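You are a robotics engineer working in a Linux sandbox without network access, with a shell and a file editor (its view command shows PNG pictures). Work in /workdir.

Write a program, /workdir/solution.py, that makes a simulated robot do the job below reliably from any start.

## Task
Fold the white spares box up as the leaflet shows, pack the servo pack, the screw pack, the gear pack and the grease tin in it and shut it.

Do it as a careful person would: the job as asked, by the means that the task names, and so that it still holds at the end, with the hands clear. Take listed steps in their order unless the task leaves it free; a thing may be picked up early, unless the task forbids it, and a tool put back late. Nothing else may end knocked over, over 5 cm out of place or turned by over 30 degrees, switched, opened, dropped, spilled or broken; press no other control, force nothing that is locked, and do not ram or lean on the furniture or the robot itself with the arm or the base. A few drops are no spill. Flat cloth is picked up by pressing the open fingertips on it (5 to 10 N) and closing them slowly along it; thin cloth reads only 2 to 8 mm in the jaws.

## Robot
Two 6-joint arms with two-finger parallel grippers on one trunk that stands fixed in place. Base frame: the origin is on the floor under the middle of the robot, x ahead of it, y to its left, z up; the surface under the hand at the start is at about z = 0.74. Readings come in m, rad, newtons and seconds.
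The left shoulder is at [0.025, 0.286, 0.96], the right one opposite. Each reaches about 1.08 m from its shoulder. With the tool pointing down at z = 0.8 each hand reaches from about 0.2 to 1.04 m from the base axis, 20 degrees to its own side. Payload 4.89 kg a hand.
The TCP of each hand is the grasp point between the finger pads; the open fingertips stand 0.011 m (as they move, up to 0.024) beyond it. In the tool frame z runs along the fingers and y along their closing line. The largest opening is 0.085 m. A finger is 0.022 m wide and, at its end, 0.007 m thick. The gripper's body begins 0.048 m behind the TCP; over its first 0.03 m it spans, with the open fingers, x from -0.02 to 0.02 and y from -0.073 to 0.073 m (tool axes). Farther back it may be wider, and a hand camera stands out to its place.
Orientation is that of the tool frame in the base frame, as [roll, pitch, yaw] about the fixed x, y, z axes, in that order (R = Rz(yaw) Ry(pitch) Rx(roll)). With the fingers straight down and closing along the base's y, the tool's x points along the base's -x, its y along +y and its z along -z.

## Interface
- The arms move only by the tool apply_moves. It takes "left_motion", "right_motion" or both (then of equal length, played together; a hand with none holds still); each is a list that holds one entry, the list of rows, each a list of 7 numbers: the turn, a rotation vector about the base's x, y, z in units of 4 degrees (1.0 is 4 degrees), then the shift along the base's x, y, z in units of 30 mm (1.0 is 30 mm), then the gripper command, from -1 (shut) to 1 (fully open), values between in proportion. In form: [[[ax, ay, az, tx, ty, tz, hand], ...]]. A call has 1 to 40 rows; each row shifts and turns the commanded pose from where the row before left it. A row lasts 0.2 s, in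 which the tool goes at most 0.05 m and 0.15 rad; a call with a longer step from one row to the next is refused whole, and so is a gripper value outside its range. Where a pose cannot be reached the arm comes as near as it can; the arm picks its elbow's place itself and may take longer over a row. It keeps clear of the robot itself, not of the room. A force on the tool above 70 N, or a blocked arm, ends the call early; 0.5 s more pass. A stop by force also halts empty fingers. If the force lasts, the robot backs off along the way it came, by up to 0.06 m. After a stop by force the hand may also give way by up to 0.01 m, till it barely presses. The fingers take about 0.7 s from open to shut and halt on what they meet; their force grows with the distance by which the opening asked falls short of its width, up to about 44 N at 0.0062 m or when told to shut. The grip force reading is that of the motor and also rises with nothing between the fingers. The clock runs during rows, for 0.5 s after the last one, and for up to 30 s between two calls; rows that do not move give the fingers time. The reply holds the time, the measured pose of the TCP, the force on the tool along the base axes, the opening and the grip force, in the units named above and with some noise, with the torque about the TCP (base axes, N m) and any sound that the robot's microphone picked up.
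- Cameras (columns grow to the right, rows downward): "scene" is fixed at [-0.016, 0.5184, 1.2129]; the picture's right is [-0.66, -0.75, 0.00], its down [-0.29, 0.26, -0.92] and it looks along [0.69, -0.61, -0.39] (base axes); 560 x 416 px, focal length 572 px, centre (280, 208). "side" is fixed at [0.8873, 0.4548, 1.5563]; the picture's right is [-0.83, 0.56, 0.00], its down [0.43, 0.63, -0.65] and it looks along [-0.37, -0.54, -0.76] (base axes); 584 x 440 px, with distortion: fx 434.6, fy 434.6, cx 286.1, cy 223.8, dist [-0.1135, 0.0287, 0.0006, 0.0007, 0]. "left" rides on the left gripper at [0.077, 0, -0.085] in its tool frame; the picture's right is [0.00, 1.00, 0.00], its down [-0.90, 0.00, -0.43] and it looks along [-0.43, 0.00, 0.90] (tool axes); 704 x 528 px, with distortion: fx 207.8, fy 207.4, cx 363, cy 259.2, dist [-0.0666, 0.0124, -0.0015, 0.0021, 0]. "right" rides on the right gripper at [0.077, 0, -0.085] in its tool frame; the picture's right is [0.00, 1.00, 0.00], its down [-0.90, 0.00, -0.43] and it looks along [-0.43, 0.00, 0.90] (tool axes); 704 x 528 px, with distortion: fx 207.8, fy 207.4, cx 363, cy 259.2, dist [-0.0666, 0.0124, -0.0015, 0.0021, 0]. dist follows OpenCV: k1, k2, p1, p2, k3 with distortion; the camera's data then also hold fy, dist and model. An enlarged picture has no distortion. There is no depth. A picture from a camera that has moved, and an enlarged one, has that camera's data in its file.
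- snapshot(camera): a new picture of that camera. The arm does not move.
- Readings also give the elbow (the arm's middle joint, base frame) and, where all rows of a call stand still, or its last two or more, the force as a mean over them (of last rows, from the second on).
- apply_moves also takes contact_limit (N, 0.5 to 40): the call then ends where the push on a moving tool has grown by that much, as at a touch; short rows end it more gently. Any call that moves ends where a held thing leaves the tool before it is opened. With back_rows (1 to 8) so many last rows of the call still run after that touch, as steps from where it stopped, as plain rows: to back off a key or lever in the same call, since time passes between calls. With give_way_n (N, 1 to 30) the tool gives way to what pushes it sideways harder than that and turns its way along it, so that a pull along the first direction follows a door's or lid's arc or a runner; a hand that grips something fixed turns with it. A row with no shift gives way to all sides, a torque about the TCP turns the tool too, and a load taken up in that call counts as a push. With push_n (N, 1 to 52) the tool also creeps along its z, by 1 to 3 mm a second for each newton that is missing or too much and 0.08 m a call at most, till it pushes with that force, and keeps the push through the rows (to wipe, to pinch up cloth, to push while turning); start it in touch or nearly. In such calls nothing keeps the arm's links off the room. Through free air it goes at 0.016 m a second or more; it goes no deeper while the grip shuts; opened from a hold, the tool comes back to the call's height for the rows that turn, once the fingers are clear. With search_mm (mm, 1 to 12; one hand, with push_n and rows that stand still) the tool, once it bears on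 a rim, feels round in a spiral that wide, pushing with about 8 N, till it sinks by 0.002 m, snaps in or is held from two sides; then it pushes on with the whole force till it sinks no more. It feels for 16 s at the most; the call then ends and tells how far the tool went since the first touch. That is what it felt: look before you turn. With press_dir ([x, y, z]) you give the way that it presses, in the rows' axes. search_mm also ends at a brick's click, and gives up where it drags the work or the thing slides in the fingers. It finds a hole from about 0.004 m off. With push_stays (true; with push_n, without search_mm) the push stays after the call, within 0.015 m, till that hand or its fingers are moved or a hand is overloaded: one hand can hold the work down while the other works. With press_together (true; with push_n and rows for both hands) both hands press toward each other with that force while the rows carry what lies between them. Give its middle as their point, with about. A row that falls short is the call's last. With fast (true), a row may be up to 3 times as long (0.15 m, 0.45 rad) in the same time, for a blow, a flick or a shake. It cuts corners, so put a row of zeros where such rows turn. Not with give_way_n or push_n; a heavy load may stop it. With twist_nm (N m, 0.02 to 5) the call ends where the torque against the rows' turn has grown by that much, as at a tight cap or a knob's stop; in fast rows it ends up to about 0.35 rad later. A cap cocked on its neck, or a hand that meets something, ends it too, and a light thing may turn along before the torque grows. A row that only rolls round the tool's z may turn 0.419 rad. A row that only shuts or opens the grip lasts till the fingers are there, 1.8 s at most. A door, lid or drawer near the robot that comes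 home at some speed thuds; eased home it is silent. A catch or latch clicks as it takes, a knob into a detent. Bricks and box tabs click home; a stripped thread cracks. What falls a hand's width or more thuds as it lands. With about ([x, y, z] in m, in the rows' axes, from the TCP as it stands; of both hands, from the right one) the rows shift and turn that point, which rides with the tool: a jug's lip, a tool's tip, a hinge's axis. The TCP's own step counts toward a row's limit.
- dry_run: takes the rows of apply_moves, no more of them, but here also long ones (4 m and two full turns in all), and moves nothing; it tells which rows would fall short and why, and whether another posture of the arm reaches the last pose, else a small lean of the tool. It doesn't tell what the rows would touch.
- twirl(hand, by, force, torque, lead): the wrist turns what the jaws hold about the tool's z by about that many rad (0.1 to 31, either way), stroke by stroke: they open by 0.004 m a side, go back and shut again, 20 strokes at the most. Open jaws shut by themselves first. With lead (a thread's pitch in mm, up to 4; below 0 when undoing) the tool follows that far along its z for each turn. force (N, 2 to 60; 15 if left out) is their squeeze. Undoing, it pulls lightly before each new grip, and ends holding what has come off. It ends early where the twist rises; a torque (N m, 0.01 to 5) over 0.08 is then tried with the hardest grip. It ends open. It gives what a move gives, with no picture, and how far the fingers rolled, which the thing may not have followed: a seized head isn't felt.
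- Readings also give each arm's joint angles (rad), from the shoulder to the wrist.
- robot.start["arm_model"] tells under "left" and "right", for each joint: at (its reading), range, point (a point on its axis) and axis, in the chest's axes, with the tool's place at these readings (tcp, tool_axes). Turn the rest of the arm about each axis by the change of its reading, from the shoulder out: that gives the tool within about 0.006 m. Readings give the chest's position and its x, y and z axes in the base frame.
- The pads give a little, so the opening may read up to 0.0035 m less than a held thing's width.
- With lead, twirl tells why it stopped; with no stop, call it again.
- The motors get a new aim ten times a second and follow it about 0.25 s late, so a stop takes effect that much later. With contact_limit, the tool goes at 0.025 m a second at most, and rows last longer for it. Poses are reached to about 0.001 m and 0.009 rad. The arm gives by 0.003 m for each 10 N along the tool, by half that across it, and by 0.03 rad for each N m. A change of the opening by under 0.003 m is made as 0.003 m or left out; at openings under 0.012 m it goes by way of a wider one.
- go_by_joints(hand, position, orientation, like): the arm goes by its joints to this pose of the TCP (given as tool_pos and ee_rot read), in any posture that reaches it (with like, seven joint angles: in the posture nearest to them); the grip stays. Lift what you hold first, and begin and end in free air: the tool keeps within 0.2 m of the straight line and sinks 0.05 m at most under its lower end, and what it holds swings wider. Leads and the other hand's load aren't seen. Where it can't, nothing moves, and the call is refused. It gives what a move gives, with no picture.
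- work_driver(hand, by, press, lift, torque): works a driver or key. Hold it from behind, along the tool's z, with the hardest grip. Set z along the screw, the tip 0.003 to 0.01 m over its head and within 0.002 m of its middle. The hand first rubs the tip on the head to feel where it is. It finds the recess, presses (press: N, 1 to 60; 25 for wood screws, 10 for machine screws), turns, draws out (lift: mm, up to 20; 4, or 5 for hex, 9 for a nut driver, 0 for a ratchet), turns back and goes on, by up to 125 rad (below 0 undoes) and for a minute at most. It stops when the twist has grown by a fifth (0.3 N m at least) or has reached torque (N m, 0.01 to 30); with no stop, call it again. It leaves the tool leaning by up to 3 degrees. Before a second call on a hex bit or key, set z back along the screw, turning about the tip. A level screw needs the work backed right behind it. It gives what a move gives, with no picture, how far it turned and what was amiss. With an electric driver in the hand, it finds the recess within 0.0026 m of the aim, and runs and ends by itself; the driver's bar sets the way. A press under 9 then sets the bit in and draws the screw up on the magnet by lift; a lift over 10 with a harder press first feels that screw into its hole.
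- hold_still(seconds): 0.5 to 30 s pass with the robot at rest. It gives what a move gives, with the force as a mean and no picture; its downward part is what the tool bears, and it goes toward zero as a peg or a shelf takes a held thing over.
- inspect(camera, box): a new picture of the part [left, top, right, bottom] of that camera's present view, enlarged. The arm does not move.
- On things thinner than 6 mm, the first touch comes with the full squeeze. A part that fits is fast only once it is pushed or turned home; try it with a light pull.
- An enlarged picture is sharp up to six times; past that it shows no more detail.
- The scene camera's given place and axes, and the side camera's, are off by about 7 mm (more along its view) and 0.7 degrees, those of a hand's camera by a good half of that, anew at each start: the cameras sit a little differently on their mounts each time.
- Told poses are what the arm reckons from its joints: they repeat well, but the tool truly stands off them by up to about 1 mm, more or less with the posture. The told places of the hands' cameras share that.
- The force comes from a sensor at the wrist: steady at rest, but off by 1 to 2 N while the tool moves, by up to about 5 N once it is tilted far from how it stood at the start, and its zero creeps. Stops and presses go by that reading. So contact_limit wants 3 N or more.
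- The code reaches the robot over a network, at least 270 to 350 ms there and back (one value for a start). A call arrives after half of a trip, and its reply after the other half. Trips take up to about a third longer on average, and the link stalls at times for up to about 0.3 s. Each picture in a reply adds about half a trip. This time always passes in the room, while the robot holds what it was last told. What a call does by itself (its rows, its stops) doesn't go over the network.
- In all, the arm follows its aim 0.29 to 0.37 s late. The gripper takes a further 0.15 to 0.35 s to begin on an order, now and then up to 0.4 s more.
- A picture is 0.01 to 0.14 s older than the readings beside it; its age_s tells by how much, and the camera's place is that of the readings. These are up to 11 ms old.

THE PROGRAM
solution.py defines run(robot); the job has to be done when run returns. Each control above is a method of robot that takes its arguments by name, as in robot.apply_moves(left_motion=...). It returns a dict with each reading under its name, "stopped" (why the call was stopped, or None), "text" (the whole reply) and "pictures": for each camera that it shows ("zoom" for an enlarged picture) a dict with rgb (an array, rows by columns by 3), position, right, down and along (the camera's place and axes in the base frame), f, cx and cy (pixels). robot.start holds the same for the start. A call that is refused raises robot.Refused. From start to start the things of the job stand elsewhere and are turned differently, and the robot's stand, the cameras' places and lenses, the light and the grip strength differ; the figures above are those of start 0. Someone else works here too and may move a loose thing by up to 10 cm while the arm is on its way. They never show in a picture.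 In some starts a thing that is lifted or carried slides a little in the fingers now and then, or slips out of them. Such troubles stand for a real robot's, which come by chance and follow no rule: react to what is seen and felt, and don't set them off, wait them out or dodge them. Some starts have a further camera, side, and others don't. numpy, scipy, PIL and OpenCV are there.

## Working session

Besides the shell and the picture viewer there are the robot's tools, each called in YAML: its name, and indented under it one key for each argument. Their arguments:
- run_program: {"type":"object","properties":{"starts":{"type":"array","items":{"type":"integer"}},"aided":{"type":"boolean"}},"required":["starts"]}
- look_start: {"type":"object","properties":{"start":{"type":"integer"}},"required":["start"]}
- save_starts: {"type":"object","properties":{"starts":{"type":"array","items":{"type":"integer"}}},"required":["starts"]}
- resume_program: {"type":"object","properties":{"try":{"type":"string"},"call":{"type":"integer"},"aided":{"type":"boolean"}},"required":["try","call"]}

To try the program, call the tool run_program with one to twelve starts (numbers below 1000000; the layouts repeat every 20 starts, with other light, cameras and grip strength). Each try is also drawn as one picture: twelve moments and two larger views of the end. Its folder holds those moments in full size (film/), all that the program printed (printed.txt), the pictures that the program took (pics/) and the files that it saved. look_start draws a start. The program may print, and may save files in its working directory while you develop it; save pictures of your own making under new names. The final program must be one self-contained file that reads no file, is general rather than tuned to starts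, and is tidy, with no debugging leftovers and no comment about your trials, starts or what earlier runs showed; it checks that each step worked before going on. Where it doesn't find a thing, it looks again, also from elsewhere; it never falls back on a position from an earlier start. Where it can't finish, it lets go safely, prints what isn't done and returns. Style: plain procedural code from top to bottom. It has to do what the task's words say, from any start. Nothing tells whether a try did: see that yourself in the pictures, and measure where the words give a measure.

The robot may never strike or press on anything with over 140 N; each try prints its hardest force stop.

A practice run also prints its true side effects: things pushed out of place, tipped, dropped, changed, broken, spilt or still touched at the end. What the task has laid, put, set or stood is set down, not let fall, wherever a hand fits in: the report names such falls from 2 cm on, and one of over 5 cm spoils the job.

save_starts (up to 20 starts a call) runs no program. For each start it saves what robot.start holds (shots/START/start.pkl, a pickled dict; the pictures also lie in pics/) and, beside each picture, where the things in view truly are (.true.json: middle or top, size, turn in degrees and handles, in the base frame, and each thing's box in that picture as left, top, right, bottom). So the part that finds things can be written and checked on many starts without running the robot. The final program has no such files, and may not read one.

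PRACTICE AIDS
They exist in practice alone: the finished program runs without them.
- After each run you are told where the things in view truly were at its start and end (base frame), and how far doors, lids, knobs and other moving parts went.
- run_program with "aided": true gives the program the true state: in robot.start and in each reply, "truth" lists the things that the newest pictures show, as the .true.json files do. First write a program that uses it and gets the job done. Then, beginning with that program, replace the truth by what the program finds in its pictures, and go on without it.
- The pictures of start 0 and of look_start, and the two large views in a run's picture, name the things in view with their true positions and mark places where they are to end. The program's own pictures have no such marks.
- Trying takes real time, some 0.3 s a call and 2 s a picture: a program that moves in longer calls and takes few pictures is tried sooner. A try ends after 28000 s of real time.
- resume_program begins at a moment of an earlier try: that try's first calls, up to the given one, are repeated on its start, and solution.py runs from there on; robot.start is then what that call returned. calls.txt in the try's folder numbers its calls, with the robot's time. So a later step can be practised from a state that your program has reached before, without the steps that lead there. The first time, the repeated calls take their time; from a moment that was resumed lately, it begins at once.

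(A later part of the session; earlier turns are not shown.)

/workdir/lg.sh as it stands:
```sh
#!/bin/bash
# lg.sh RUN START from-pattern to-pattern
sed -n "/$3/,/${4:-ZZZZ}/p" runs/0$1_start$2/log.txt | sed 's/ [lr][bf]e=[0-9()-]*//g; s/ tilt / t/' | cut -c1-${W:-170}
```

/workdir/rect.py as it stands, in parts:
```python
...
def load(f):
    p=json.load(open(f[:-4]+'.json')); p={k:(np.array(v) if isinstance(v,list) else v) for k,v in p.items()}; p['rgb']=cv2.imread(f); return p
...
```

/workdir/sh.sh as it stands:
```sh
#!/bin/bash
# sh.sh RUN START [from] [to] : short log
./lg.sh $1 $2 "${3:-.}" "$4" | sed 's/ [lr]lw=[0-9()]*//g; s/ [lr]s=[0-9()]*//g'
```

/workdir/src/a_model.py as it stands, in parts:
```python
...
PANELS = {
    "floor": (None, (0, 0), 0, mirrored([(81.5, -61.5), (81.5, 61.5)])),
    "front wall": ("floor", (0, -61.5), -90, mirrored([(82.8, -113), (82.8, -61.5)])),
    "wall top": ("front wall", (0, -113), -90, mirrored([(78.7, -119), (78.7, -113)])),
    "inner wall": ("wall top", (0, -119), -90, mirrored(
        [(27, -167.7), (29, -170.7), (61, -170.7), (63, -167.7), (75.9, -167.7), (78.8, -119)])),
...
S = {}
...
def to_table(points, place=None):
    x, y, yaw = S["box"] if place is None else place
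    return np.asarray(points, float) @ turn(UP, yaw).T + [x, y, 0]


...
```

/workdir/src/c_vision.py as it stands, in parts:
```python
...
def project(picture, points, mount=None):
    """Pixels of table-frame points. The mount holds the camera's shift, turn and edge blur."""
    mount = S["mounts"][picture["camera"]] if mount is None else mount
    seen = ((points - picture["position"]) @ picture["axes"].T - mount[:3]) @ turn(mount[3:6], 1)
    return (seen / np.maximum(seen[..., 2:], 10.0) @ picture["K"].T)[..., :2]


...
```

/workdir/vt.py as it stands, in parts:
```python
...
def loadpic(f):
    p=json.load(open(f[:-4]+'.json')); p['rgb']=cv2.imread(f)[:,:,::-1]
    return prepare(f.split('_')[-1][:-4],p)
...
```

run_program:
  starts: [21,24,22,25,26,28,29,30]
  aided: true

```text
start 21: the program ran to its end; ended at 949 s after 352 calls; force stops 0; side effects: none; picture: runs/060_start21/film.png
truly, at the start (base frame, m): white spares box middle [0.705, 0.225, 0.741], turned 162.0 degrees; servo pack middle [0.541, 0.298, 0.75], turned -171.0 degrees; white spares box inside top [0.705, 0.224, 0.743], turned 162.0 degrees; screw pack middle [0.453, -0.213, 0.748], turned -62.0 degrees; gear pack middle [0.473, 0.199, 0.748], turned 27.0 degrees; grease tin middle [0.539, -0.135, 0.748], turned -41.0 degrees; white spares box lid flap middle [0.628, -0.009, 0.741], turned to 0.0 degrees (shut 90.0, open 0.0); white spares box right front ear middle [0.631, 0.342, 0.741], turned to -0.0 degrees (shut 90.0, open 0.0); white spares box right side middle [0.604, 0.259, 0.741], turned to -0.0 degrees (shut 90.0, open 0.0); white spares box inner wall middle [0.751, 0.362, 0.741], turned to -0.0 degrees (shut 90.0, open 0.0); white spares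 box wall top middle [0.742, 0.335, 0.741], turned to -0.0 degrees (shut 90.0, open 0.0); white spares box lid middle [0.652, 0.064, 0.741], turned to -0.0 degrees (shut 90.0, open 0.0); white spares box front wall middle [0.733, 0.308, 0.741], turned to -0.0 degrees (shut 90.0, open 0.0); white spares box left lid wing middle [0.742, 0.032, 0.741], turned to 0.0 degrees (shut 90.0, open 0.0); ring bearing middle [0.55, -0.435, 0.745], turned -90.0 degrees; white spares box right lid wing middle [0.561, 0.092, 0.741], turned to 0.0 degrees (shut 90.0, open 0.0)
truly, at the end (base frame, m): white spares box middle [0.521, 0.042, 0.741], turned -93.0 degrees; servo pack middle [0.501, 0.075, 0.753], turned 88.0 degrees; white spares box inside top [0.523, 0.042, 0.743], turned -93.0 degrees; screw pack middle [0.546, 0.072, 0.751], turned -93.0 degrees; gear pack middle [0.499, 0.01, 0.751], turned 87.0 degrees; grease tin middle [0.542, 0.009, 0.751], turned -39.0 degrees; white spares box right back ear middle [0.577, -0.014, 0.767], turned to 89.5 degrees (shut 90.0, open 0.0); white spares box left back ear middle [0.582, 0.092, 0.767], turned to 89.5 degrees (shut 90.0, open 0.0); white spares box left lid wing middle [0.529, 0.119, 0.774], turned to 88.3 degrees (shut 90.0, open 0.0); white spares box right lid wing middle [0.522, -0.036, 0.774], turned to 88.3 degrees (shut 90.0, open 0.0); white spares box left side middle [0.525, 0.124, 0.767], turned to 89.2 degrees (shut 90.0, open 0.0); white spares box right side middle [0.517, -0.04, 0.767], turned to 89.2 degrees (shut 90.0, open 0.0); white spares box back wall middle [0.584, 0.039, 0.767], turned to 87.5 degrees (shut 90.0, open 0.0); white spares box lid middle [0.528, 0.042, 0.793], turned to 92.4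 degrees (shut 90.0, open 0.0); white spares box left front ear middle [0.465, 0.097, 0.767], turned to 89.6 degrees (shut 90.0, open 0.0); white spares box right front ear middle [0.46, -0.008, 0.767], turned to 89.6 degrees (shut 90.0, open 0.0)
truly, parts that move: white spares box lid flap turns from 90 (shut) to 0 (open) degrees: 0 at the start, 0 to 101.4 on the way, 87.3 at the end; white spares box right front ear turns from 90 (shut) to 0 (open) degrees: -0 at the start, -41.1 to 151.3 on the way, 89.6 at the end; white spares box right side turns from 90 (shut) to 0 (open) degrees: -0 at the start, -0 to 151.6 on the way, 89.2 at the end; white spares box inner wall turns from 90 (shut) to 0 (open) degrees: -0 at the start, -1.1 to 109.9 on the way, 90.9 at the end; white spares box wall top turns from 90 (shut) to 0 (open) degrees: -0 at the start, -0.5 to 92.6 on the way, 88.3 at the end; white spares box lid turns from 90 (shut) to 0 (open) degrees: -0 at the start, -0.1 to 92.4 on the way, 92.4 at the end; white spares box front wall turns from 90 (shut) to 0 (open) degrees: -0 at the start, -0 to 90.5 on the way, 89.4 at the end; white spares box left lid wing turns from 90 (shut) to 0 (open) degrees: 0 at the start, 0 to 115.6 on the way, 88.3 at the end
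The box is folded, packed and shut.

start 24: the program ran to its end; ended at 846 s after 292 calls; force stops 0; side effects: none; picture: runs/060_start24/film.png
truly, at the start (base frame, m): white spares box middle [0.596, 0.05, 0.741], turned -87.0 degrees; servo pack middle [0.601, 0.328, 0.75], turned -13.0 degrees; white spares box inside top [0.598, 0.05, 0.743], turned -87.0 degrees; screw pack middle [0.611, -0.168, 0.748], turned -135.0 degrees; gear pack middle [0.594, 0.233, 0.748], turned -25.0 degrees; grease tin middle [0.792, -0.189, 0.748], turned -159.0 degrees; white spares box right front ear middle [0.514, -0.06, 0.741], turned to -0.0 degrees (shut 90.0, open 0.0); white spares box right side middle [0.601, -0.057, 0.741], turned to -0.0 degrees (shut 90.0, open 0.0); white spares box left side middle [0.592, 0.157, 0.741], turned to -0.0 degrees (shut 90.0, open 0.0); white spares box left front ear middle [0.504, 0.153, 0.741], turned to -0.0 degrees (shut 90.0, open 0.0); white spares box right back ear middle [0.688, -0.053, 0.741], turned to 0.0 degrees (shut 90.0, open 0.0); white spares box left back ear middle [0.678, 0.161, 0.741], turned to 0.0 degrees (shut 90.0, open 0.0); white spares box front wall middle [0.509, 0.046, 0.741], turned to -0.0 degrees (shut 90.0, open 0.0); white spares box wall top middle [0.48, 0.045, 0.741], turned to -0.0 degrees (shut 90.0, open 0.0); white spares box inner wall middle [0.452, 0.044, 0.741], turned to -0.0 degrees (shut 90.0, open 0.0); ring bearing middle [0.55, -0.385, 0.745], turned -90.0 degrees
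truly, at the end (base frame, m): white spares box middle [0.527, 0.049, 0.741], turned -89.0 degrees; servo pack middle [0.503, 0.081, 0.753], turned -89.0 degrees; white spares box inside top [0.528, 0.049, 0.743], turned -89.0 degrees; screw pack middle [0.551, 0.08, 0.751], turned -89.0 degrees; gear pack middle [0.506, 0.016, 0.751], turned 91.0 degrees; grease tin middle [0.549, 0.016, 0.751], turned -158.0 degrees; white spares box left back ear middle [0.584, 0.103, 0.767], turned to 89.4 degrees (shut 90.0, open 0.0); white spares box right back ear middle [0.586, -0.003, 0.767], turned to 89.4 degrees (shut 90.0, open 0.0); white spares box right lid wing middle [0.532, -0.029, 0.774], turned to 88.3 degrees (shut 90.0, open 0.0); white spares box left lid wing middle [0.529, 0.127, 0.774], turned to 88.4 degrees (shut 90.0, open 0.0); white spares box right side middle [0.528, -0.033, 0.767], turned to 89.2 degrees (shut 90.0, open 0.0); white spares box left side middle [0.525, 0.131, 0.767], turned to 89.2 degrees (shut 90.0, open 0.0); white spares box lid middle [0.534, 0.049, 0.793], turned to 92.0 degrees (shut 90.0, open 0.0); white spares box back wall middle [0.589, 0.05, 0.767], turned to 87.5 degrees (shut 90.0, open 0.0); white spares box right front ear middle [0.469, -0.005, 0.767], turned to 89.6 degrees (shut 90.0, open 0.0); white spares box left front ear middle [0.467, 0.1, 0.767], turned to 89.6 degrees (shut 90.0, open 0.0)
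truly, parts that move: white spares box right front ear turns from 90 (shut) to 0 (open) degrees: -0 at the start, -40.4 to 152.8 on the way, 89.6 at the end; white spares box right side turns from 90 (shut) to 0 (open) degrees: -0 at the start, -0 to 151.4 on the way, 89.2 at the end; white spares box left side turns from 90 (shut) to 0 (open) degrees: -0 at the start, -0 to 153.4 on the way, 89.2 at the end; white spares box left front ear turns from 90 (shut) to 0 (open) degrees: -0 at the start, -48 to 152.9 on the way, 89.6 at the end; white spares box right back ear turns from 90 (shut) to 0 (open) degrees: 0 at the start, -40.8 to 151.4 on the way, 89.4 at the end; white spares box left back ear turns from 90 (shut) to 0 (open) degrees: 0 at the start, -48.4 to 152.1 on the way, 89.4 at the end; white spares box front wall turns from 90 (shut) to 0 (open) degrees: -0 at the start, -0 to 90.5 on the way, 89.4 at the end; white spares box wall top turns from 90 (shut) to 0 (open) degrees: -0 at the start, -0.6 to 88.5 on the way, 88.2 at the end
The box is folded, packed and shut.

start 22: the program ran to its end; ended at 869 s after 309 calls; force stops 0; side effects: none; picture: runs/060_start22/film.png
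truly, at the start (base frame, m): white spares box middle [0.547, 0.099, 0.741], turned -55.0 degrees; servo pack middle [0.691, 0.345, 0.75], turned 39.0 degrees; white spares box inside top [0.549, 0.1, 0.743], turned -55.0 degrees; screw pack middle [0.48, -0.17, 0.748], turned 67.0 degrees; gear pack middle [0.419, 0.258, 0.748], turned -31.0 degrees; grease tin middle [0.656, -0.195, 0.748], turned 96.0 degrees; white spares box left lid wing middle [0.633, 0.277, 0.741], turned to 0.0 degrees (shut 90.0, open 0.0); white spares box lid flap middle [0.749, 0.242, 0.741], turned to 0.0 degrees (shut 90.0, open 0.0); white spares box right front ear middle [0.538, -0.038, 0.741], turned to -0.0 degrees (shut 90.0, open 0.0); white spares box lid middle [0.686, 0.197, 0.741], turned to -0.0 degrees (shut 90.0, open 0.0); white spares box left back ear middle [0.557, 0.237, 0.741], turned to 0.0 degrees (shut 90.0, open 0.0); white spares box right side middle [0.609, 0.012, 0.741], turned to -0.0 degrees (shut 90.0, open 0.0); box leaflet middle [0.9, 0.148, 0.883], turned -85.0 degrees; white spares box back wall middle [0.619, 0.15, 0.741], turned to -0.0 degrees (shut 90.0, open 0.0); white spares box right back ear middle [0.68, 0.062, 0.741], turned to 0.0 degrees (shut 90.0, open 0.0); white spares box front wall middle [0.476, 0.049, 0.741], turned to -0.0 degrees (shut 90.0, open 0.0)
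truly, at the end (base frame, m): white spares box middle [0.517, 0.052, 0.741], turned -89.0 degrees; servo pack middle [0.493, 0.084, 0.753], turned -88.0 degrees; white spares box inside top [0.519, 0.053, 0.743], turned -89.0 degrees; screw pack middle [0.539, 0.083, 0.751], turned 91.0 degrees; gear pack middle [0.494, 0.019, 0.751], turned -88.0 degrees; grease tin middle [0.539, 0.019, 0.751], turned 97.0 degrees; white spares box right back ear middle [0.576, 0.0, 0.767], turned to 89.4 degrees (shut 90.0, open 0.0); white spares box left back ear middle [0.575, 0.106, 0.767], turned to 89.4 degrees (shut 90.0, open 0.0); white spares box right lid wing middle [0.522, -0.025, 0.775], turned to 88.3 degrees (shut 90.0, open 0.0); white spares box left lid wing middle [0.52, 0.13, 0.775], turned to 88.3 degrees (shut 90.0, open 0.0); white spares box right side middle [0.518, -0.029, 0.767], turned to 89.2 degrees (shut 90.0, open 0.0); white spares box left side middle [0.516, 0.134, 0.767], turned to 89.2 degrees (shut 90.0, open 0.0); white spares box lid middle [0.525, 0.053, 0.793], turned to 91.6 degrees (shut 90.0, open 0.0); white spares box back wall middle [0.58, 0.053, 0.767], turned to 87.4 degrees (shut 90.0, open 0.0); white spares box right front ear middle [0.46, -0.001, 0.767], turned to 89.6 degrees (shut 90.0, open 0.0); white spares box left front ear middle [0.458, 0.104, 0.767], turned to 89.6 degrees (shut 90.0, open 0.0)
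truly, parts that move: white spares box left lid wing turns from 90 (shut) to 0 (open) degrees: 0 at the start, 0 to 123.5 on the way, 88.3 at the end; white spares box lid flap turns from 90 (shut) to 0 (open) degrees: 0 at the start, 0 to 101.8 on the way, 88 at the end; white spares box right front ear turns from 90 (shut) to 0 (open) degrees: -0 at the start, -31.6 to 152.1 on the way, 89.6 at the end; white spares box lid turns from 90 (shut) to 0 (open) degrees: -0 at the start, -0.1 to 91.6 on the way, 91.6 at the end; white spares box left back ear turns from 90 (shut) to 0 (open) degrees: 0 at the start, -50.3 to 153.5 on the way, 89.4 at the end; white spares box right side turns from 90 (shut) to 0 (open) degrees: -0 at the start, -0 to 149.3 on the way, 89.2 at the end; white spares box back wall turns from 90 (shut) to 0 (open) degrees: -0 at the start, -0.8 to 90.5 on the way, 87.4 at the end; white spares box right back ear turns from 90 (shut) to 0 (open) degrees: 0 at the start, -32.1 to 151.6 on the way, 89.4 at the end
Trouble: the box has been moved.
The box is folded, packed and shut.

start 25: the program ran to its end; ended at 844 s after 311 calls; force stops 0; side effects: none; picture: runs/060_start25/film.png
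truly, at the start (base frame, m): white spares box middle [0.66, 0.072, 0.741], turned -72.0 degrees; servo pack middle [0.683, 0.345, 0.75], turned 20.0 degrees; white spares box inside top [0.662, 0.072, 0.743], turned -72.0 degrees; screw pack middle [0.572, -0.14, 0.748], turned -67.0 degrees; gear pack middle [0.51, 0.227, 0.748], turned 13.0 degrees; grease tin middle [0.744, -0.197, 0.748], turned -71.0 degrees; white spares box left back ear middle [0.709, 0.2, 0.741], turned to 0.0 degrees (shut 90.0, open 0.0); white spares box left lid wing middle [0.793, 0.217, 0.741], turned to 0.0 degrees (shut 90.0, open 0.0); ring bearing middle [0.6, -0.385, 0.745], turned -90.0 degrees; white spares box right front ear middle [0.611, -0.058, 0.741], turned to -0.0 degrees (shut 90.0, open 0.0); white spares box left side middle [0.626, 0.173, 0.741], turned to -0.0 degrees (shut 90.0, open 0.0); turntable middle [0.72, -0.415, 0.766], turned -90.0 degrees; white spares box right side middle [0.694, -0.03, 0.741], turned to -0.0 degrees (shut 90.0, open 0.0); base motor middle [0.59, -0.47, 0.755], turned -90.0 degrees; white spares box lid middle [0.821, 0.125, 0.741], turned to -0.0 degrees (shut 90.0, open 0.0); white spares box left front ear middle [0.543, 0.146, 0.741], turned to -0.0 degrees (shut 90.0, open 0.0)
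truly, at the end (base frame, m): white spares box middle [0.536, 0.048, 0.741], turned -90.0 degrees; servo pack middle [0.512, 0.078, 0.753], turned -90.0 degrees; white spares box inside top [0.538, 0.048, 0.743], turned -90.0 degrees; screw pack middle [0.56, 0.078, 0.751], turned -90.0 degrees; gear pack middle [0.511, 0.25, 0.748], turned 0.0 degrees; grease tin middle [0.744, -0.197, 0.748], turned -71.0 degrees; white spares box left lid wing middle [0.679, 0.126, 0.819], turned to 88.8 degrees (shut 90.0, open 0.0); white spares box lid flap middle [0.738, 0.049, 0.854], turned to 46.4 degrees (shut 90.0, open 0.0); white spares box right lid wing middle [0.68, -0.028, 0.819], turned to 89.8 degrees (shut 90.0, open 0.0); white spares box left side middle [0.536, 0.13, 0.767], turned to 89.3 degrees (shut 90.0, open 0.0); white spares box lid middle [0.687, 0.049, 0.802], turned to 0.4 degrees (shut 90.0, open 0.0); white spares box left back ear middle [0.597, 0.102, 0.767], turned to 84.5 degrees (shut 90.0, open 0.0); white spares box wall top middle [0.478, 0.048, 0.793], turned to 90.3 degrees (shut 90.0, open 0.0); white spares box left front ear middle [0.478, 0.1, 0.767], turned to 89.6 degrees (shut 90.0, open 0.0); white spares box right side middle [0.537, -0.034, 0.767], turned to 89.3 degrees (shut 90.0, open 0.0); white spares box inner wall middle [0.482, 0.048, 0.767], turned to 88.9 degrees (shut 90.0, open 0.0)
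truly, parts that move: white spares box left back ear turns from 90 (shut) to 0 (open) degrees: 0 at the start, -45.9 to 153.4 on the way, 84.5 at the end; white spares box left lid wing turns from 90 (shut) to 0 (open) degrees: 0 at the start, 0 to 116.6 on the way, 88.8 at the end; white spares box right front ear turns from 90 (shut) to 0 (open) degrees: -0 at the start, -35.1 to 152.5 on the way, 89.6 at the end; white spares box left side turns from 90 (shut) to 0 (open) degrees: -0 at the start, -0 to 152.7 on the way, 89.3 at the end; white spares box right side turns from 90 (shut) to 0 (open) degrees: -0 at the start, -0 to 150.1 on the way, 89.3 at the end; white spares box lid turns from 90 (shut) to 0 (open) degrees: -0 at the start, -0.1 to 0.4 on the way, 0.4 at the end; white spares box left front ear turns from 90 (shut) to 0 (open) degrees: -0 at the start, -45.5 to 152.2 on the way, 89.6 at the end; white spares box front wall turns from 90 (shut) to 0 (open) degrees: -0 at the start, -0.1 to 90.4 on the way, 89.4 at the end
Not done: pack the gear pack, pack the grease tin, shut the lid (the gear pack could not be picked up).

start 26: the program ran to its end; ended at 930 s after 339 calls; force stops 0; side effects: none; picture: runs/060_start26/film.png
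truly, at the start (base frame, m): white spares box middle [0.518, 0.015, 0.741], turned -84.0 degrees; servo pack middle [0.478, 0.298, 0.75], turned -94.0 degrees; white spares box inside top [0.52, 0.015, 0.743], turned -84.0 degrees; screw pack middle [0.461, -0.191, 0.748], turned -69.0 degrees; gear pack middle [0.757, 0.278, 0.748], turned 91.0 degrees; grease tin middle [0.619, -0.185, 0.748], turned -33.0 degrees; white spares box left back ear middle [0.593, 0.131, 0.741], turned to 0.0 degrees (shut 90.0, open 0.0); white spares box left lid wing middle [0.679, 0.129, 0.741], turned to 0.0 degrees (shut 90.0, open 0.0); white spares box right side middle [0.53, -0.091, 0.741], turned to -0.0 degrees (shut 90.0, open 0.0); white spares box right back ear middle [0.616, -0.082, 0.741], turned to 0.0 degrees (shut 90.0, open 0.0); white spares box right front ear middle [0.443, -0.101, 0.741], turned to -0.0 degrees (shut 90.0, open 0.0); white spares box left side middle [0.506, 0.122, 0.741], turned to -0.0 degrees (shut 90.0, open 0.0); ring bearing middle [0.5, -0.435, 0.745], turned -90.0 degrees; white spares box right lid wing middle [0.7, -0.061, 0.741], turned to 0.0 degrees (shut 90.0, open 0.0); turntable middle [0.62, -0.465, 0.766], turned -90.0 degrees; white spares box back wall middle [0.605, 0.025, 0.741], turned to -0.0 degrees (shut 90.0, open 0.0)
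truly, at the end (base frame, m): white spares box middle [0.517, 0.045, 0.741], turned -89.0 degrees; servo pack middle [0.495, 0.076, 0.753], turned -89.0 degrees; white spares box inside top [0.519, 0.045, 0.743], turned -89.0 degrees; screw pack middle [0.541, 0.076, 0.751], turned -90.0 degrees; gear pack middle [0.495, 0.012, 0.751], turned 90.0 degrees; grease tin middle [0.54, 0.013, 0.751], turned -33.0 degrees; white spares box left back ear middle [0.575, 0.099, 0.767], turned to 89.4 degrees (shut 90.0, open 0.0); white spares box right back ear middle [0.576, -0.007, 0.767], turned to 89.4 degrees (shut 90.0, open 0.0); white spares box left lid wing middle [0.521, 0.123, 0.774], turned to 88.4 degrees (shut 90.0, open 0.0); white spares box right lid wing middle [0.522, -0.032, 0.774], turned to 88.0 degrees (shut 90.0, open 0.0); white spares box left side middle [0.516, 0.127, 0.767], turned to 89.3 degrees (shut 90.0, open 0.0); white spares box right side middle [0.518, -0.037, 0.767], turned to 89.3 degrees (shut 90.0, open 0.0); white spares box lid middle [0.524, 0.045, 0.793], turned to 92.4 degrees (shut 90.0, open 0.0); white spares box back wall middle [0.58, 0.046, 0.767], turned to 87.5 degrees (shut 90.0, open 0.0); white spares box right front ear middle [0.459, -0.008, 0.767], turned to 89.6 degrees (shut 90.0, open 0.0); white spares box left front ear middle [0.458, 0.097, 0.767], turned to 89.6 degrees (shut 90.0, open 0.0)
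truly, parts that move: white spares box left back ear turns from 90 (shut) to 0 (open) degrees: 0 at the start, -38.9 to 151.5 on the way, 89.4 at the end; white spares box left lid wing turns from 90 (shut) to 0 (open) degrees: 0 at the start, 0 to 120.1 on the way, 88.4 at the end; white spares box right side turns from 90 (shut) to 0 (open) degrees: -0 at the start, -0 to 151.8 on the way, 89.3 at the end; white spares box right back ear turns from 90 (shut) to 0 (open) degrees: 0 at the start, -42.4 to 152.4 on the way, 89.4 at the end; white spares box right front ear turns from 90 (shut) to 0 (open) degrees: -0 at the start, -42 to 151.8 on the way, 89.6 at the end; white spares box left side turns from 90 (shut) to 0 (open) degrees: -0 at the start, -0 to 150.9 on the way, 89.3 at the end; white spares box right lid wing turns from 90 (shut) to 0 (open) degrees: 0 at the start, 0 to 124.1 on the way, 88 at the end; white spares box back wall turns from 90 (shut) to 0 (open) degrees: -0 at the start, -0.7 to 90.5 on the way, 87.5 at the end
Not done: shut the lid (the lid does not stay shut).

start 28: the program ran to its end; ended at 843 s after 305 calls; force stops 0; side effects: none; picture: runs/060_start28/film.png
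truly, at the start (base frame, m): white spares box middle [0.578, 0.034, 0.741], turned -57.0 degrees; servo pack middle [0.532, 0.259, 0.75], turned -170.0 degrees; white spares box inside top [0.579, 0.034, 0.743], turned -57.0 degrees; screw pack middle [0.502, -0.236, 0.748], turned -50.0 degrees; gear pack middle [0.701, 0.315, 0.748], turned 55.0 degrees; grease tin middle [0.418, -0.159, 0.748], turned -2.0 degrees; turntable middle [0.62, -0.415, 0.766], turned -90.0 degrees; white spares box left back ear middle [0.592, 0.17, 0.741], turned to 0.0 degrees (shut 90.0, open 0.0); white spares box left side middle [0.519, 0.124, 0.741], turned to -0.0 degrees (shut 90.0, open 0.0); white spares box right side middle [0.636, -0.057, 0.741], turned to -0.0 degrees (shut 90.0, open 0.0); white spares box left lid wing middle [0.67, 0.207, 0.741], turned to 0.0 degrees (shut 90.0, open 0.0); white spares box right front ear middle [0.562, -0.104, 0.741], turned to -0.0 degrees (shut 90.0, open 0.0); large servo middle [0.675, -0.505, 0.76], turned -90.0 degrees; ring bearing middle [0.5, -0.385, 0.745], turned -90.0 degrees; white spares box right back ear middle [0.708, -0.009, 0.741], turned to 0.0 degrees (shut 90.0, open 0.0); white spares box left front ear middle [0.446, 0.076, 0.741], turned to -0.0 degrees (shut 90.0, open 0.0)
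truly, at the end (base frame, m): white spares box middle [0.523, 0.051, 0.741], turned -90.0 degrees; servo pack middle [0.499, 0.083, 0.753], turned -89.0 degrees; white spares box inside top [0.525, 0.051, 0.743], turned -90.0 degrees; screw pack middle [0.546, 0.081, 0.751], turned -89.0 degrees; gear pack middle [0.502, 0.018, 0.751], turned 91.0 degrees; grease tin middle [0.545, 0.017, 0.751], turned -1.0 degrees; white spares box left back ear middle [0.582, 0.104, 0.767], turned to 89.5 degrees (shut 90.0, open 0.0); white spares box right back ear middle [0.582, -0.002, 0.767], turned to 89.5 degrees (shut 90.0, open 0.0); white spares box left lid wing middle [0.527, 0.128, 0.774], turned to 88.4 degrees (shut 90.0, open 0.0); white spares box right lid wing middle [0.528, -0.027, 0.774], turned to 88.4 degrees (shut 90.0, open 0.0); white spares box left side middle [0.523, 0.133, 0.767], turned to 89.2 degrees (shut 90.0, open 0.0); white spares box right side middle [0.524, -0.031, 0.767], turned to 89.2 degrees (shut 90.0, open 0.0); white spares box lid middle [0.531, 0.051, 0.793], turned to 92.1 degrees (shut 90.0, open 0.0); white spares box back wall middle [0.586, 0.051, 0.767], turned to 87.5 degrees (shut 90.0, open 0.0); white spares box left front ear middle [0.465, 0.103, 0.767], turned to 89.6 degrees (shut 90.0, open 0.0); white spares box right front ear middle [0.465, -0.002, 0.767], turned to 89.6 degrees (shut 90.0, open 0.0)
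truly, parts that move: white spares box left back ear turns from 90 (shut) to 0 (open) degrees: 0 at the start, -44.1 to 153.3 on the way, 89.5 at the end; white spares box left side turns from 90 (shut) to 0 (open) degrees: -0 at the start, -0 to 152.3 on the way, 89.2 at the end; white spares box right side turns from 90 (shut) to 0 (open) degrees: -0 at the start, -0 to 151.4 on the way, 89.2 at the end; white spares box left lid wing turns from 90 (shut) to 0 (open) degrees: 0 at the start, 0 to 117.1 on the way, 88.4 at the end; white spares box right front ear turns from 90 (shut) to 0 (open) degrees: -0 at the start, -40.3 to 151.7 on the way, 89.6 at the end; white spares box right back ear turns from 90 (shut) to 0 (open) degrees: 0 at the start, -40.7 to 152.4 on the way, 89.5 at the end; white spares box left front ear turns from 90 (shut) to 0 (open) degrees: -0 at the start, -43.7 to 151.4 on the way, 89.6 at the end; white spares box back wall turns from 90 (shut) to 0 (open) degrees: -0 at the start, -1.3 to 90.5 on the way, 87.5 at the end
Trouble: the box has been moved.
The box is folded, packed and shut.

start 29: the program ran to its end; ended at 849 s after 305 calls; force stops 0; side effects: none; picture: runs/060_start29/film.png
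truly, at the start (base frame, m): white spares box middle [0.561, -0.042, 0.741], turned -76.0 degrees; servo pack middle [0.404, 0.194, 0.75], turned 105.0 degrees; white spares box inside top [0.562, -0.042, 0.743], turned -76.0 degrees; screw pack middle [0.42, -0.263, 0.748], turned -115.0 degrees; gear pack middle [0.562, 0.161, 0.748], turned -43.0 degrees; grease tin middle [0.413, -0.343, 0.748], turned 119.0 degrees; white spares box left side middle [0.535, 0.062, 0.741], turned to -0.0 degrees (shut 90.0, open 0.0); white spares box left back ear middle [0.619, 0.083, 0.741], turned to 0.0 degrees (shut 90.0, open 0.0); white spares box left front ear middle [0.45, 0.04, 0.741], turned to -0.0 degrees (shut 90.0, open 0.0); white spares box left lid wing middle [0.705, 0.092, 0.741], turned to 0.0 degrees (shut 90.0, open 0.0); white spares box back wall middle [0.645, -0.021, 0.741], turned to -0.0 degrees (shut 90.0, open 0.0); turntable middle [0.62, -0.515, 0.766], turned -90.0 degrees; white spares box front wall middle [0.476, -0.063, 0.741], turned to -0.0 degrees (shut 90.0, open 0.0); white spares box lid middle [0.725, -0.001, 0.741], turned to -0.0 degrees (shut 90.0, open 0.0); white spares box wall top middle [0.448, -0.07, 0.741], turned to -0.0 degrees (shut 90.0, open 0.0); ring bearing middle [0.5, -0.485, 0.745], turned -90.0 degrees
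truly, at the end (base frame, m): white spares box middle [0.522, 0.052, 0.741], turned -89.0 degrees; servo pack middle [0.5, 0.084, 0.753], turned 92.0 degrees; white spares box inside top [0.524, 0.052, 0.743], turned -89.0 degrees; screw pack middle [0.547, 0.083, 0.751], turned -90.0 degrees; gear pack middle [0.501, 0.019, 0.751], turned 90.0 degrees; grease tin middle [0.545, 0.02, 0.751], turned 121.0 degrees; white spares box right back ear middle [0.581, -0.001, 0.767], turned to 89.4 degrees (shut 90.0, open 0.0); white spares box left back ear middle [0.58, 0.106, 0.767], turned to 89.4 degrees (shut 90.0, open 0.0); white spares box right lid wing middle [0.527, -0.026, 0.775], turned to 88.5 degrees (shut 90.0, open 0.0); white spares box left lid wing middle [0.526, 0.129, 0.775], turned to 88.3 degrees (shut 90.0, open 0.0); white spares box right side middle [0.523, -0.03, 0.767], turned to 89.2 degrees (shut 90.0, open 0.0); white spares box left side middle [0.522, 0.134, 0.767], turned to 89.2 degrees (shut 90.0, open 0.0); white spares box lid middle [0.53, 0.052, 0.793], turned to 91.9 degrees (shut 90.0, open 0.0); white spares box back wall middle [0.585, 0.052, 0.767], turned to 87.4 degrees (shut 90.0, open 0.0); white spares box right front ear middle [0.464, -0.001, 0.767], turned to 89.6 degrees (shut 90.0, open 0.0); white spares box left front ear middle [0.463, 0.104, 0.767], turned to 89.6 degrees (shut 90.0, open 0.0)
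truly, parts that move: white spares box left side turns from 90 (shut) to 0 (open) degrees: -0 at the start, -0 to 152.1 on the way, 89.2 at the end; white spares box left back ear turns from 90 (shut) to 0 (open) degrees: 0 at the start, -43.6 to 153.9 on the way, 89.4 at the end; white spares box left front ear turns from 90 (shut) to 0 (open) degrees: -0 at the start, -43.2 to 153 on the way, 89.6 at the end; white spares box left lid wing turns from 90 (shut) to 0 (open) degrees: 0 at the start, 0 to 117 on the way, 88.3 at the end; white spares box back wall turns from 90 (shut) to 0 (open) degrees: -0 at the start, -0.6 to 90.5 on the way, 87.4 at the end; white spares box front wall turns from 90 (shut) to 0 (open) degrees: -0 at the start, -0.1 to 90.5 on the way, 89.4 at the end; white spares box lid turns from 90 (shut) to 0 (open) degrees: -0 at the start, -0.1 to 91.9 on the way, 91.9 at the end; white spares box wall top turns from 90 (shut) to 0 (open) degrees: -0 at the start, -0 to 89.2 on the way, 88.7 at the end
The box is folded, packed and shut.

start 30: the program ran to its end; ended at 856 s after 301 calls; force stops 0; side effects: none; picture: runs/060_start30/film.png
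truly, at the start (base frame, m): white spares box middle [0.631, -0.005, 0.741], turned -80.0 degrees; servo pack middle [0.577, 0.193, 0.75], turned -156.0 degrees; white spares box inside top [0.633, -0.005, 0.743], turned -80.0 degrees; screw pack middle [0.559, -0.298, 0.748], turned -46.0 degrees; gear pack middle [0.662, 0.198, 0.748], turned 17.0 degrees; grease tin middle [0.714, -0.187, 0.748], turned 173.0 degrees; white spares box left back ear middle [0.699, 0.115, 0.741], turned to 0.0 degrees (shut 90.0, open 0.0); white spares box left lid wing middle [0.785, 0.118, 0.741], turned to 0.0 degrees (shut 90.0, open 0.0); white spares box left side middle [0.613, 0.101, 0.741], turned to -0.0 degrees (shut 90.0, open 0.0); white spares box right front ear middle [0.563, -0.125, 0.741], turned to -0.0 degrees (shut 90.0, open 0.0); white spares box back wall middle [0.717, 0.01, 0.741], turned to -0.0 degrees (shut 90.0, open 0.0); ring bearing middle [0.6, -0.435, 0.745], turned -90.0 degrees; white spares box left front ear middle [0.527, 0.086, 0.741], turned to -0.0 degrees (shut 90.0, open 0.0); white spares box lid middle [0.798, 0.024, 0.741], turned to -0.0 degrees (shut 90.0, open 0.0); white spares box right side middle [0.649, -0.111, 0.741], turned to -0.0 degrees (shut 90.0, open 0.0); white spares box lid flap middle [0.874, 0.037, 0.741], turned to 0.0 degrees (shut 90.0, open 0.0)
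truly, at the end (base frame, m): white spares box middle [0.543, 0.043, 0.741], turned -88.0 degrees; servo pack middle [0.519, 0.074, 0.753], turned -86.0 degrees; white spares box inside top [0.544, 0.043, 0.743], turned -88.0 degrees; screw pack middle [0.563, 0.073, 0.751], turned -89.0 degrees; gear pack middle [0.52, 0.008, 0.751], turned 92.0 degrees; grease tin middle [0.564, 0.011, 0.751], turned 174.0 degrees; white spares box left back ear middle [0.599, 0.098, 0.767], turned to 89.4 degrees (shut 90.0, open 0.0); white spares box right back ear middle [0.603, -0.008, 0.767], turned to 89.4 degrees (shut 90.0, open 0.0); white spares box right lid wing middle [0.549, -0.035, 0.774], turned to 88.3 degrees (shut 90.0, open 0.0); white spares box left lid wing middle [0.544, 0.121, 0.774], turned to 88.2 degrees (shut 90.0, open 0.0); white spares box right side middle [0.545, -0.039, 0.767], turned to 89.7 degrees (shut 90.0, open 0.0); white spares box left side middle [0.54, 0.125, 0.767], turned to 89.2 degrees (shut 90.0, open 0.0); white spares box lid middle [0.55, 0.043, 0.793], turned to 92.4 degrees (shut 90.0, open 0.0); white spares box back wall middle [0.605, 0.045, 0.767], turned to 87.5 degrees (shut 90.0, open 0.0); white spares box right front ear middle [0.486, -0.011, 0.767], turned to 89.6 degrees (shut 90.0, open 0.0); white spares box left front ear middle [0.482, 0.093, 0.767], turned to 89.6 degrees (shut 90.0, open 0.0)
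truly, parts that move: white spares box left back ear turns from 90 (shut) to 0 (open) degrees: 0 at the start, -38.5 to 153 on the way, 89.4 at the end; white spares box left lid wing turns from 90 (shut) to 0 (open) degrees: 0 at the start, 0 to 117.9 on the way, 88.2 at the end; white spares box left side turns from 90 (shut) to 0 (open) degrees: -0 at the start, -0 to 150.8 on the way, 89.2 at the end; white spares box right front ear turns from 90 (shut) to 0 (open) degrees: -0 at the start, -40.7 to 152.7 on the way, 89.6 at the end; white spares box back wall turns from 90 (shut) to 0 (open) degrees: -0 at the start, -0.7 to 90.5 on the way, 87.5 at the end; white spares box left front ear turns from 90 (shut) to 0 (open) degrees: -0 at the start, -38.1 to 152.3 on the way, 89.6 at the end; white spares box lid turns from 90 (shut) to 0 (open) degrees: -0 at the start, -0.1 to 92.4 on the way, 92.4 at the end; white spares box right side turns from 90 (shut) to 0 (open) degrees: -0 at the start, -0 to 151.5 on the way, 89.7 at the end
The box is folded, packed and shut.
```

```bash
cd /workdir; ./sh.sh 60 25 "stage 15" | cut -c1-130; ./sh.sh 60 26 "stage 17" | cut -c1-110|head -14; grep -h -B2 "Trouble" runs/060*/log.txt | cut -c1-110; grep -h "confirm" runs/060*/log.txt | awk '{print $2}' | sort -n | head -12 | tr '\n' ' '
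```

```text
== stage 15 pack gear pack call 267 t 747.2
#270  thing gear pack None 0.00  ('left', 90, 0) 22
#277  thing gear pack None 0.00  ('left', 90, 0) 22
#284  thing gear pack None 0.00  ('left', 90, 0) 22
#291  thing gear pack None 0.00  ('left', 90, 0) 22
#298  thing gear pack None 0.00  ('left', 90, 0) 22
#305  thing gear pack None 0.00  ('left', 90, 0) 22
Not done: pack the gear pack, pack the grease tin, shut the lid (the gear pack could not be picked up).
== stage 17 shut_lid call 292 t 810.2
  confirm 0.25 [2.7 2.8 0.1]
  cover 0.39 [ 1.2  0.5 -0.2] 58.0
  in [-4.   2.9 13.2]
  58 [ 0.  -0.2  3.3]
  flush [-0.3  0.   1.8]
#316 look [517.9  44.9 -89.7] 0.43  err [-0.5 -0.7  0.4] fl=90 fw=90(89) wt=90(89) iw=90(90) bw=88(88) lid=92(
  beyond [6.4 0. ]
#319 look [515.7  44.7 -90.5] 0.52  err [-0.6  1.5  1.3] fw=91 wt=83 iw=97 bw=86(88) lid=96(92) flap=45
  flush [-0.3  0.1  0.8]
#325 look [518.1  44.3 -89.7] 0.43  err [-1.  -0.8  0.4] fl=90 fw=90(89) wt=90(89) iw=90(90) bw=88(88) lid=92(
  beyond [5.4 0. ]
#328 look [515.6  44.4 -90.5] 0.53  err [-0.8  1.6  1.2] fw=91 wt=83 iw=97 bw=86(88) lid=95(92) flap=45
  flush [-0.9 -0.1  4.6]
== stage 17 shut_lid call 279 t 782.3
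  confirm 0.17 [-0.3  0.5 -0.5]
Trouble: the box has been moved.
--
== stage 17 shut_lid call 275 t 758.1
  confirm 0.13 [ 0.  -0.6 -0.7]
Trouble: the box has been moved.
0.13 0.17 0.25 0.27 0.28 0.30 0.35 0.48 0.59 0.66 0.67 0.68 
```

```bash
cd /workdir; python - <<'E'
exec(open('vt.py').read())
k,st,_=pickle.load(open(glob.glob('runs/060_start25/state_15*')[0],'rb')); S.update(st)
fs=[f for f in sorted(glob.glob('runs/060_start25/pics/*_left.png')) if json.load(open(f[:-4]+'.json'))['position'][2]<1.0]
p=loadpic(fs[-1]); c=project(p,np.array([511,250,17.])).astype(int)
im=np.clip(p['rgb']*200,0,255).astype(np.uint8)[:,:,::-1]
a=cv2.resize(im[c[1]-90:c[1]+90,c[0]-120:c[0]+120],(480,360))
d='runs/060_start26/'
k,st,_=pickle.load(open(glob.glob(d+'state_17*')[0],'rb')); S.update(st)
S["folds"].update(dict.fromkeys(list(PANELS)[1:],90.0)); S["folds"].update({"back wall": 88, "lid": 92})
p=loadpic(sorted(glob.glob(d+'pics/*_left.png'))[-1]); c=project(p,to_table((0,0,30))).astype(int)
im=np.clip(p['rgb']*200,0,255).astype(np.uint8)[:,:,::-1]
m=np.dstack([(np.clip(p['card']*127+127,0,255)).astype(np.uint8)]*3)
cr=lambda im: cv2.resize(im[max(0,c[1]-135):max(0,c[1]-135)+270,c[0]-180:c[0]+180],(480,360))
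cv2.imwrite('m.png',np.hstack([a,cr(im),cr(m)]))
E
```

```text
(no output)
```

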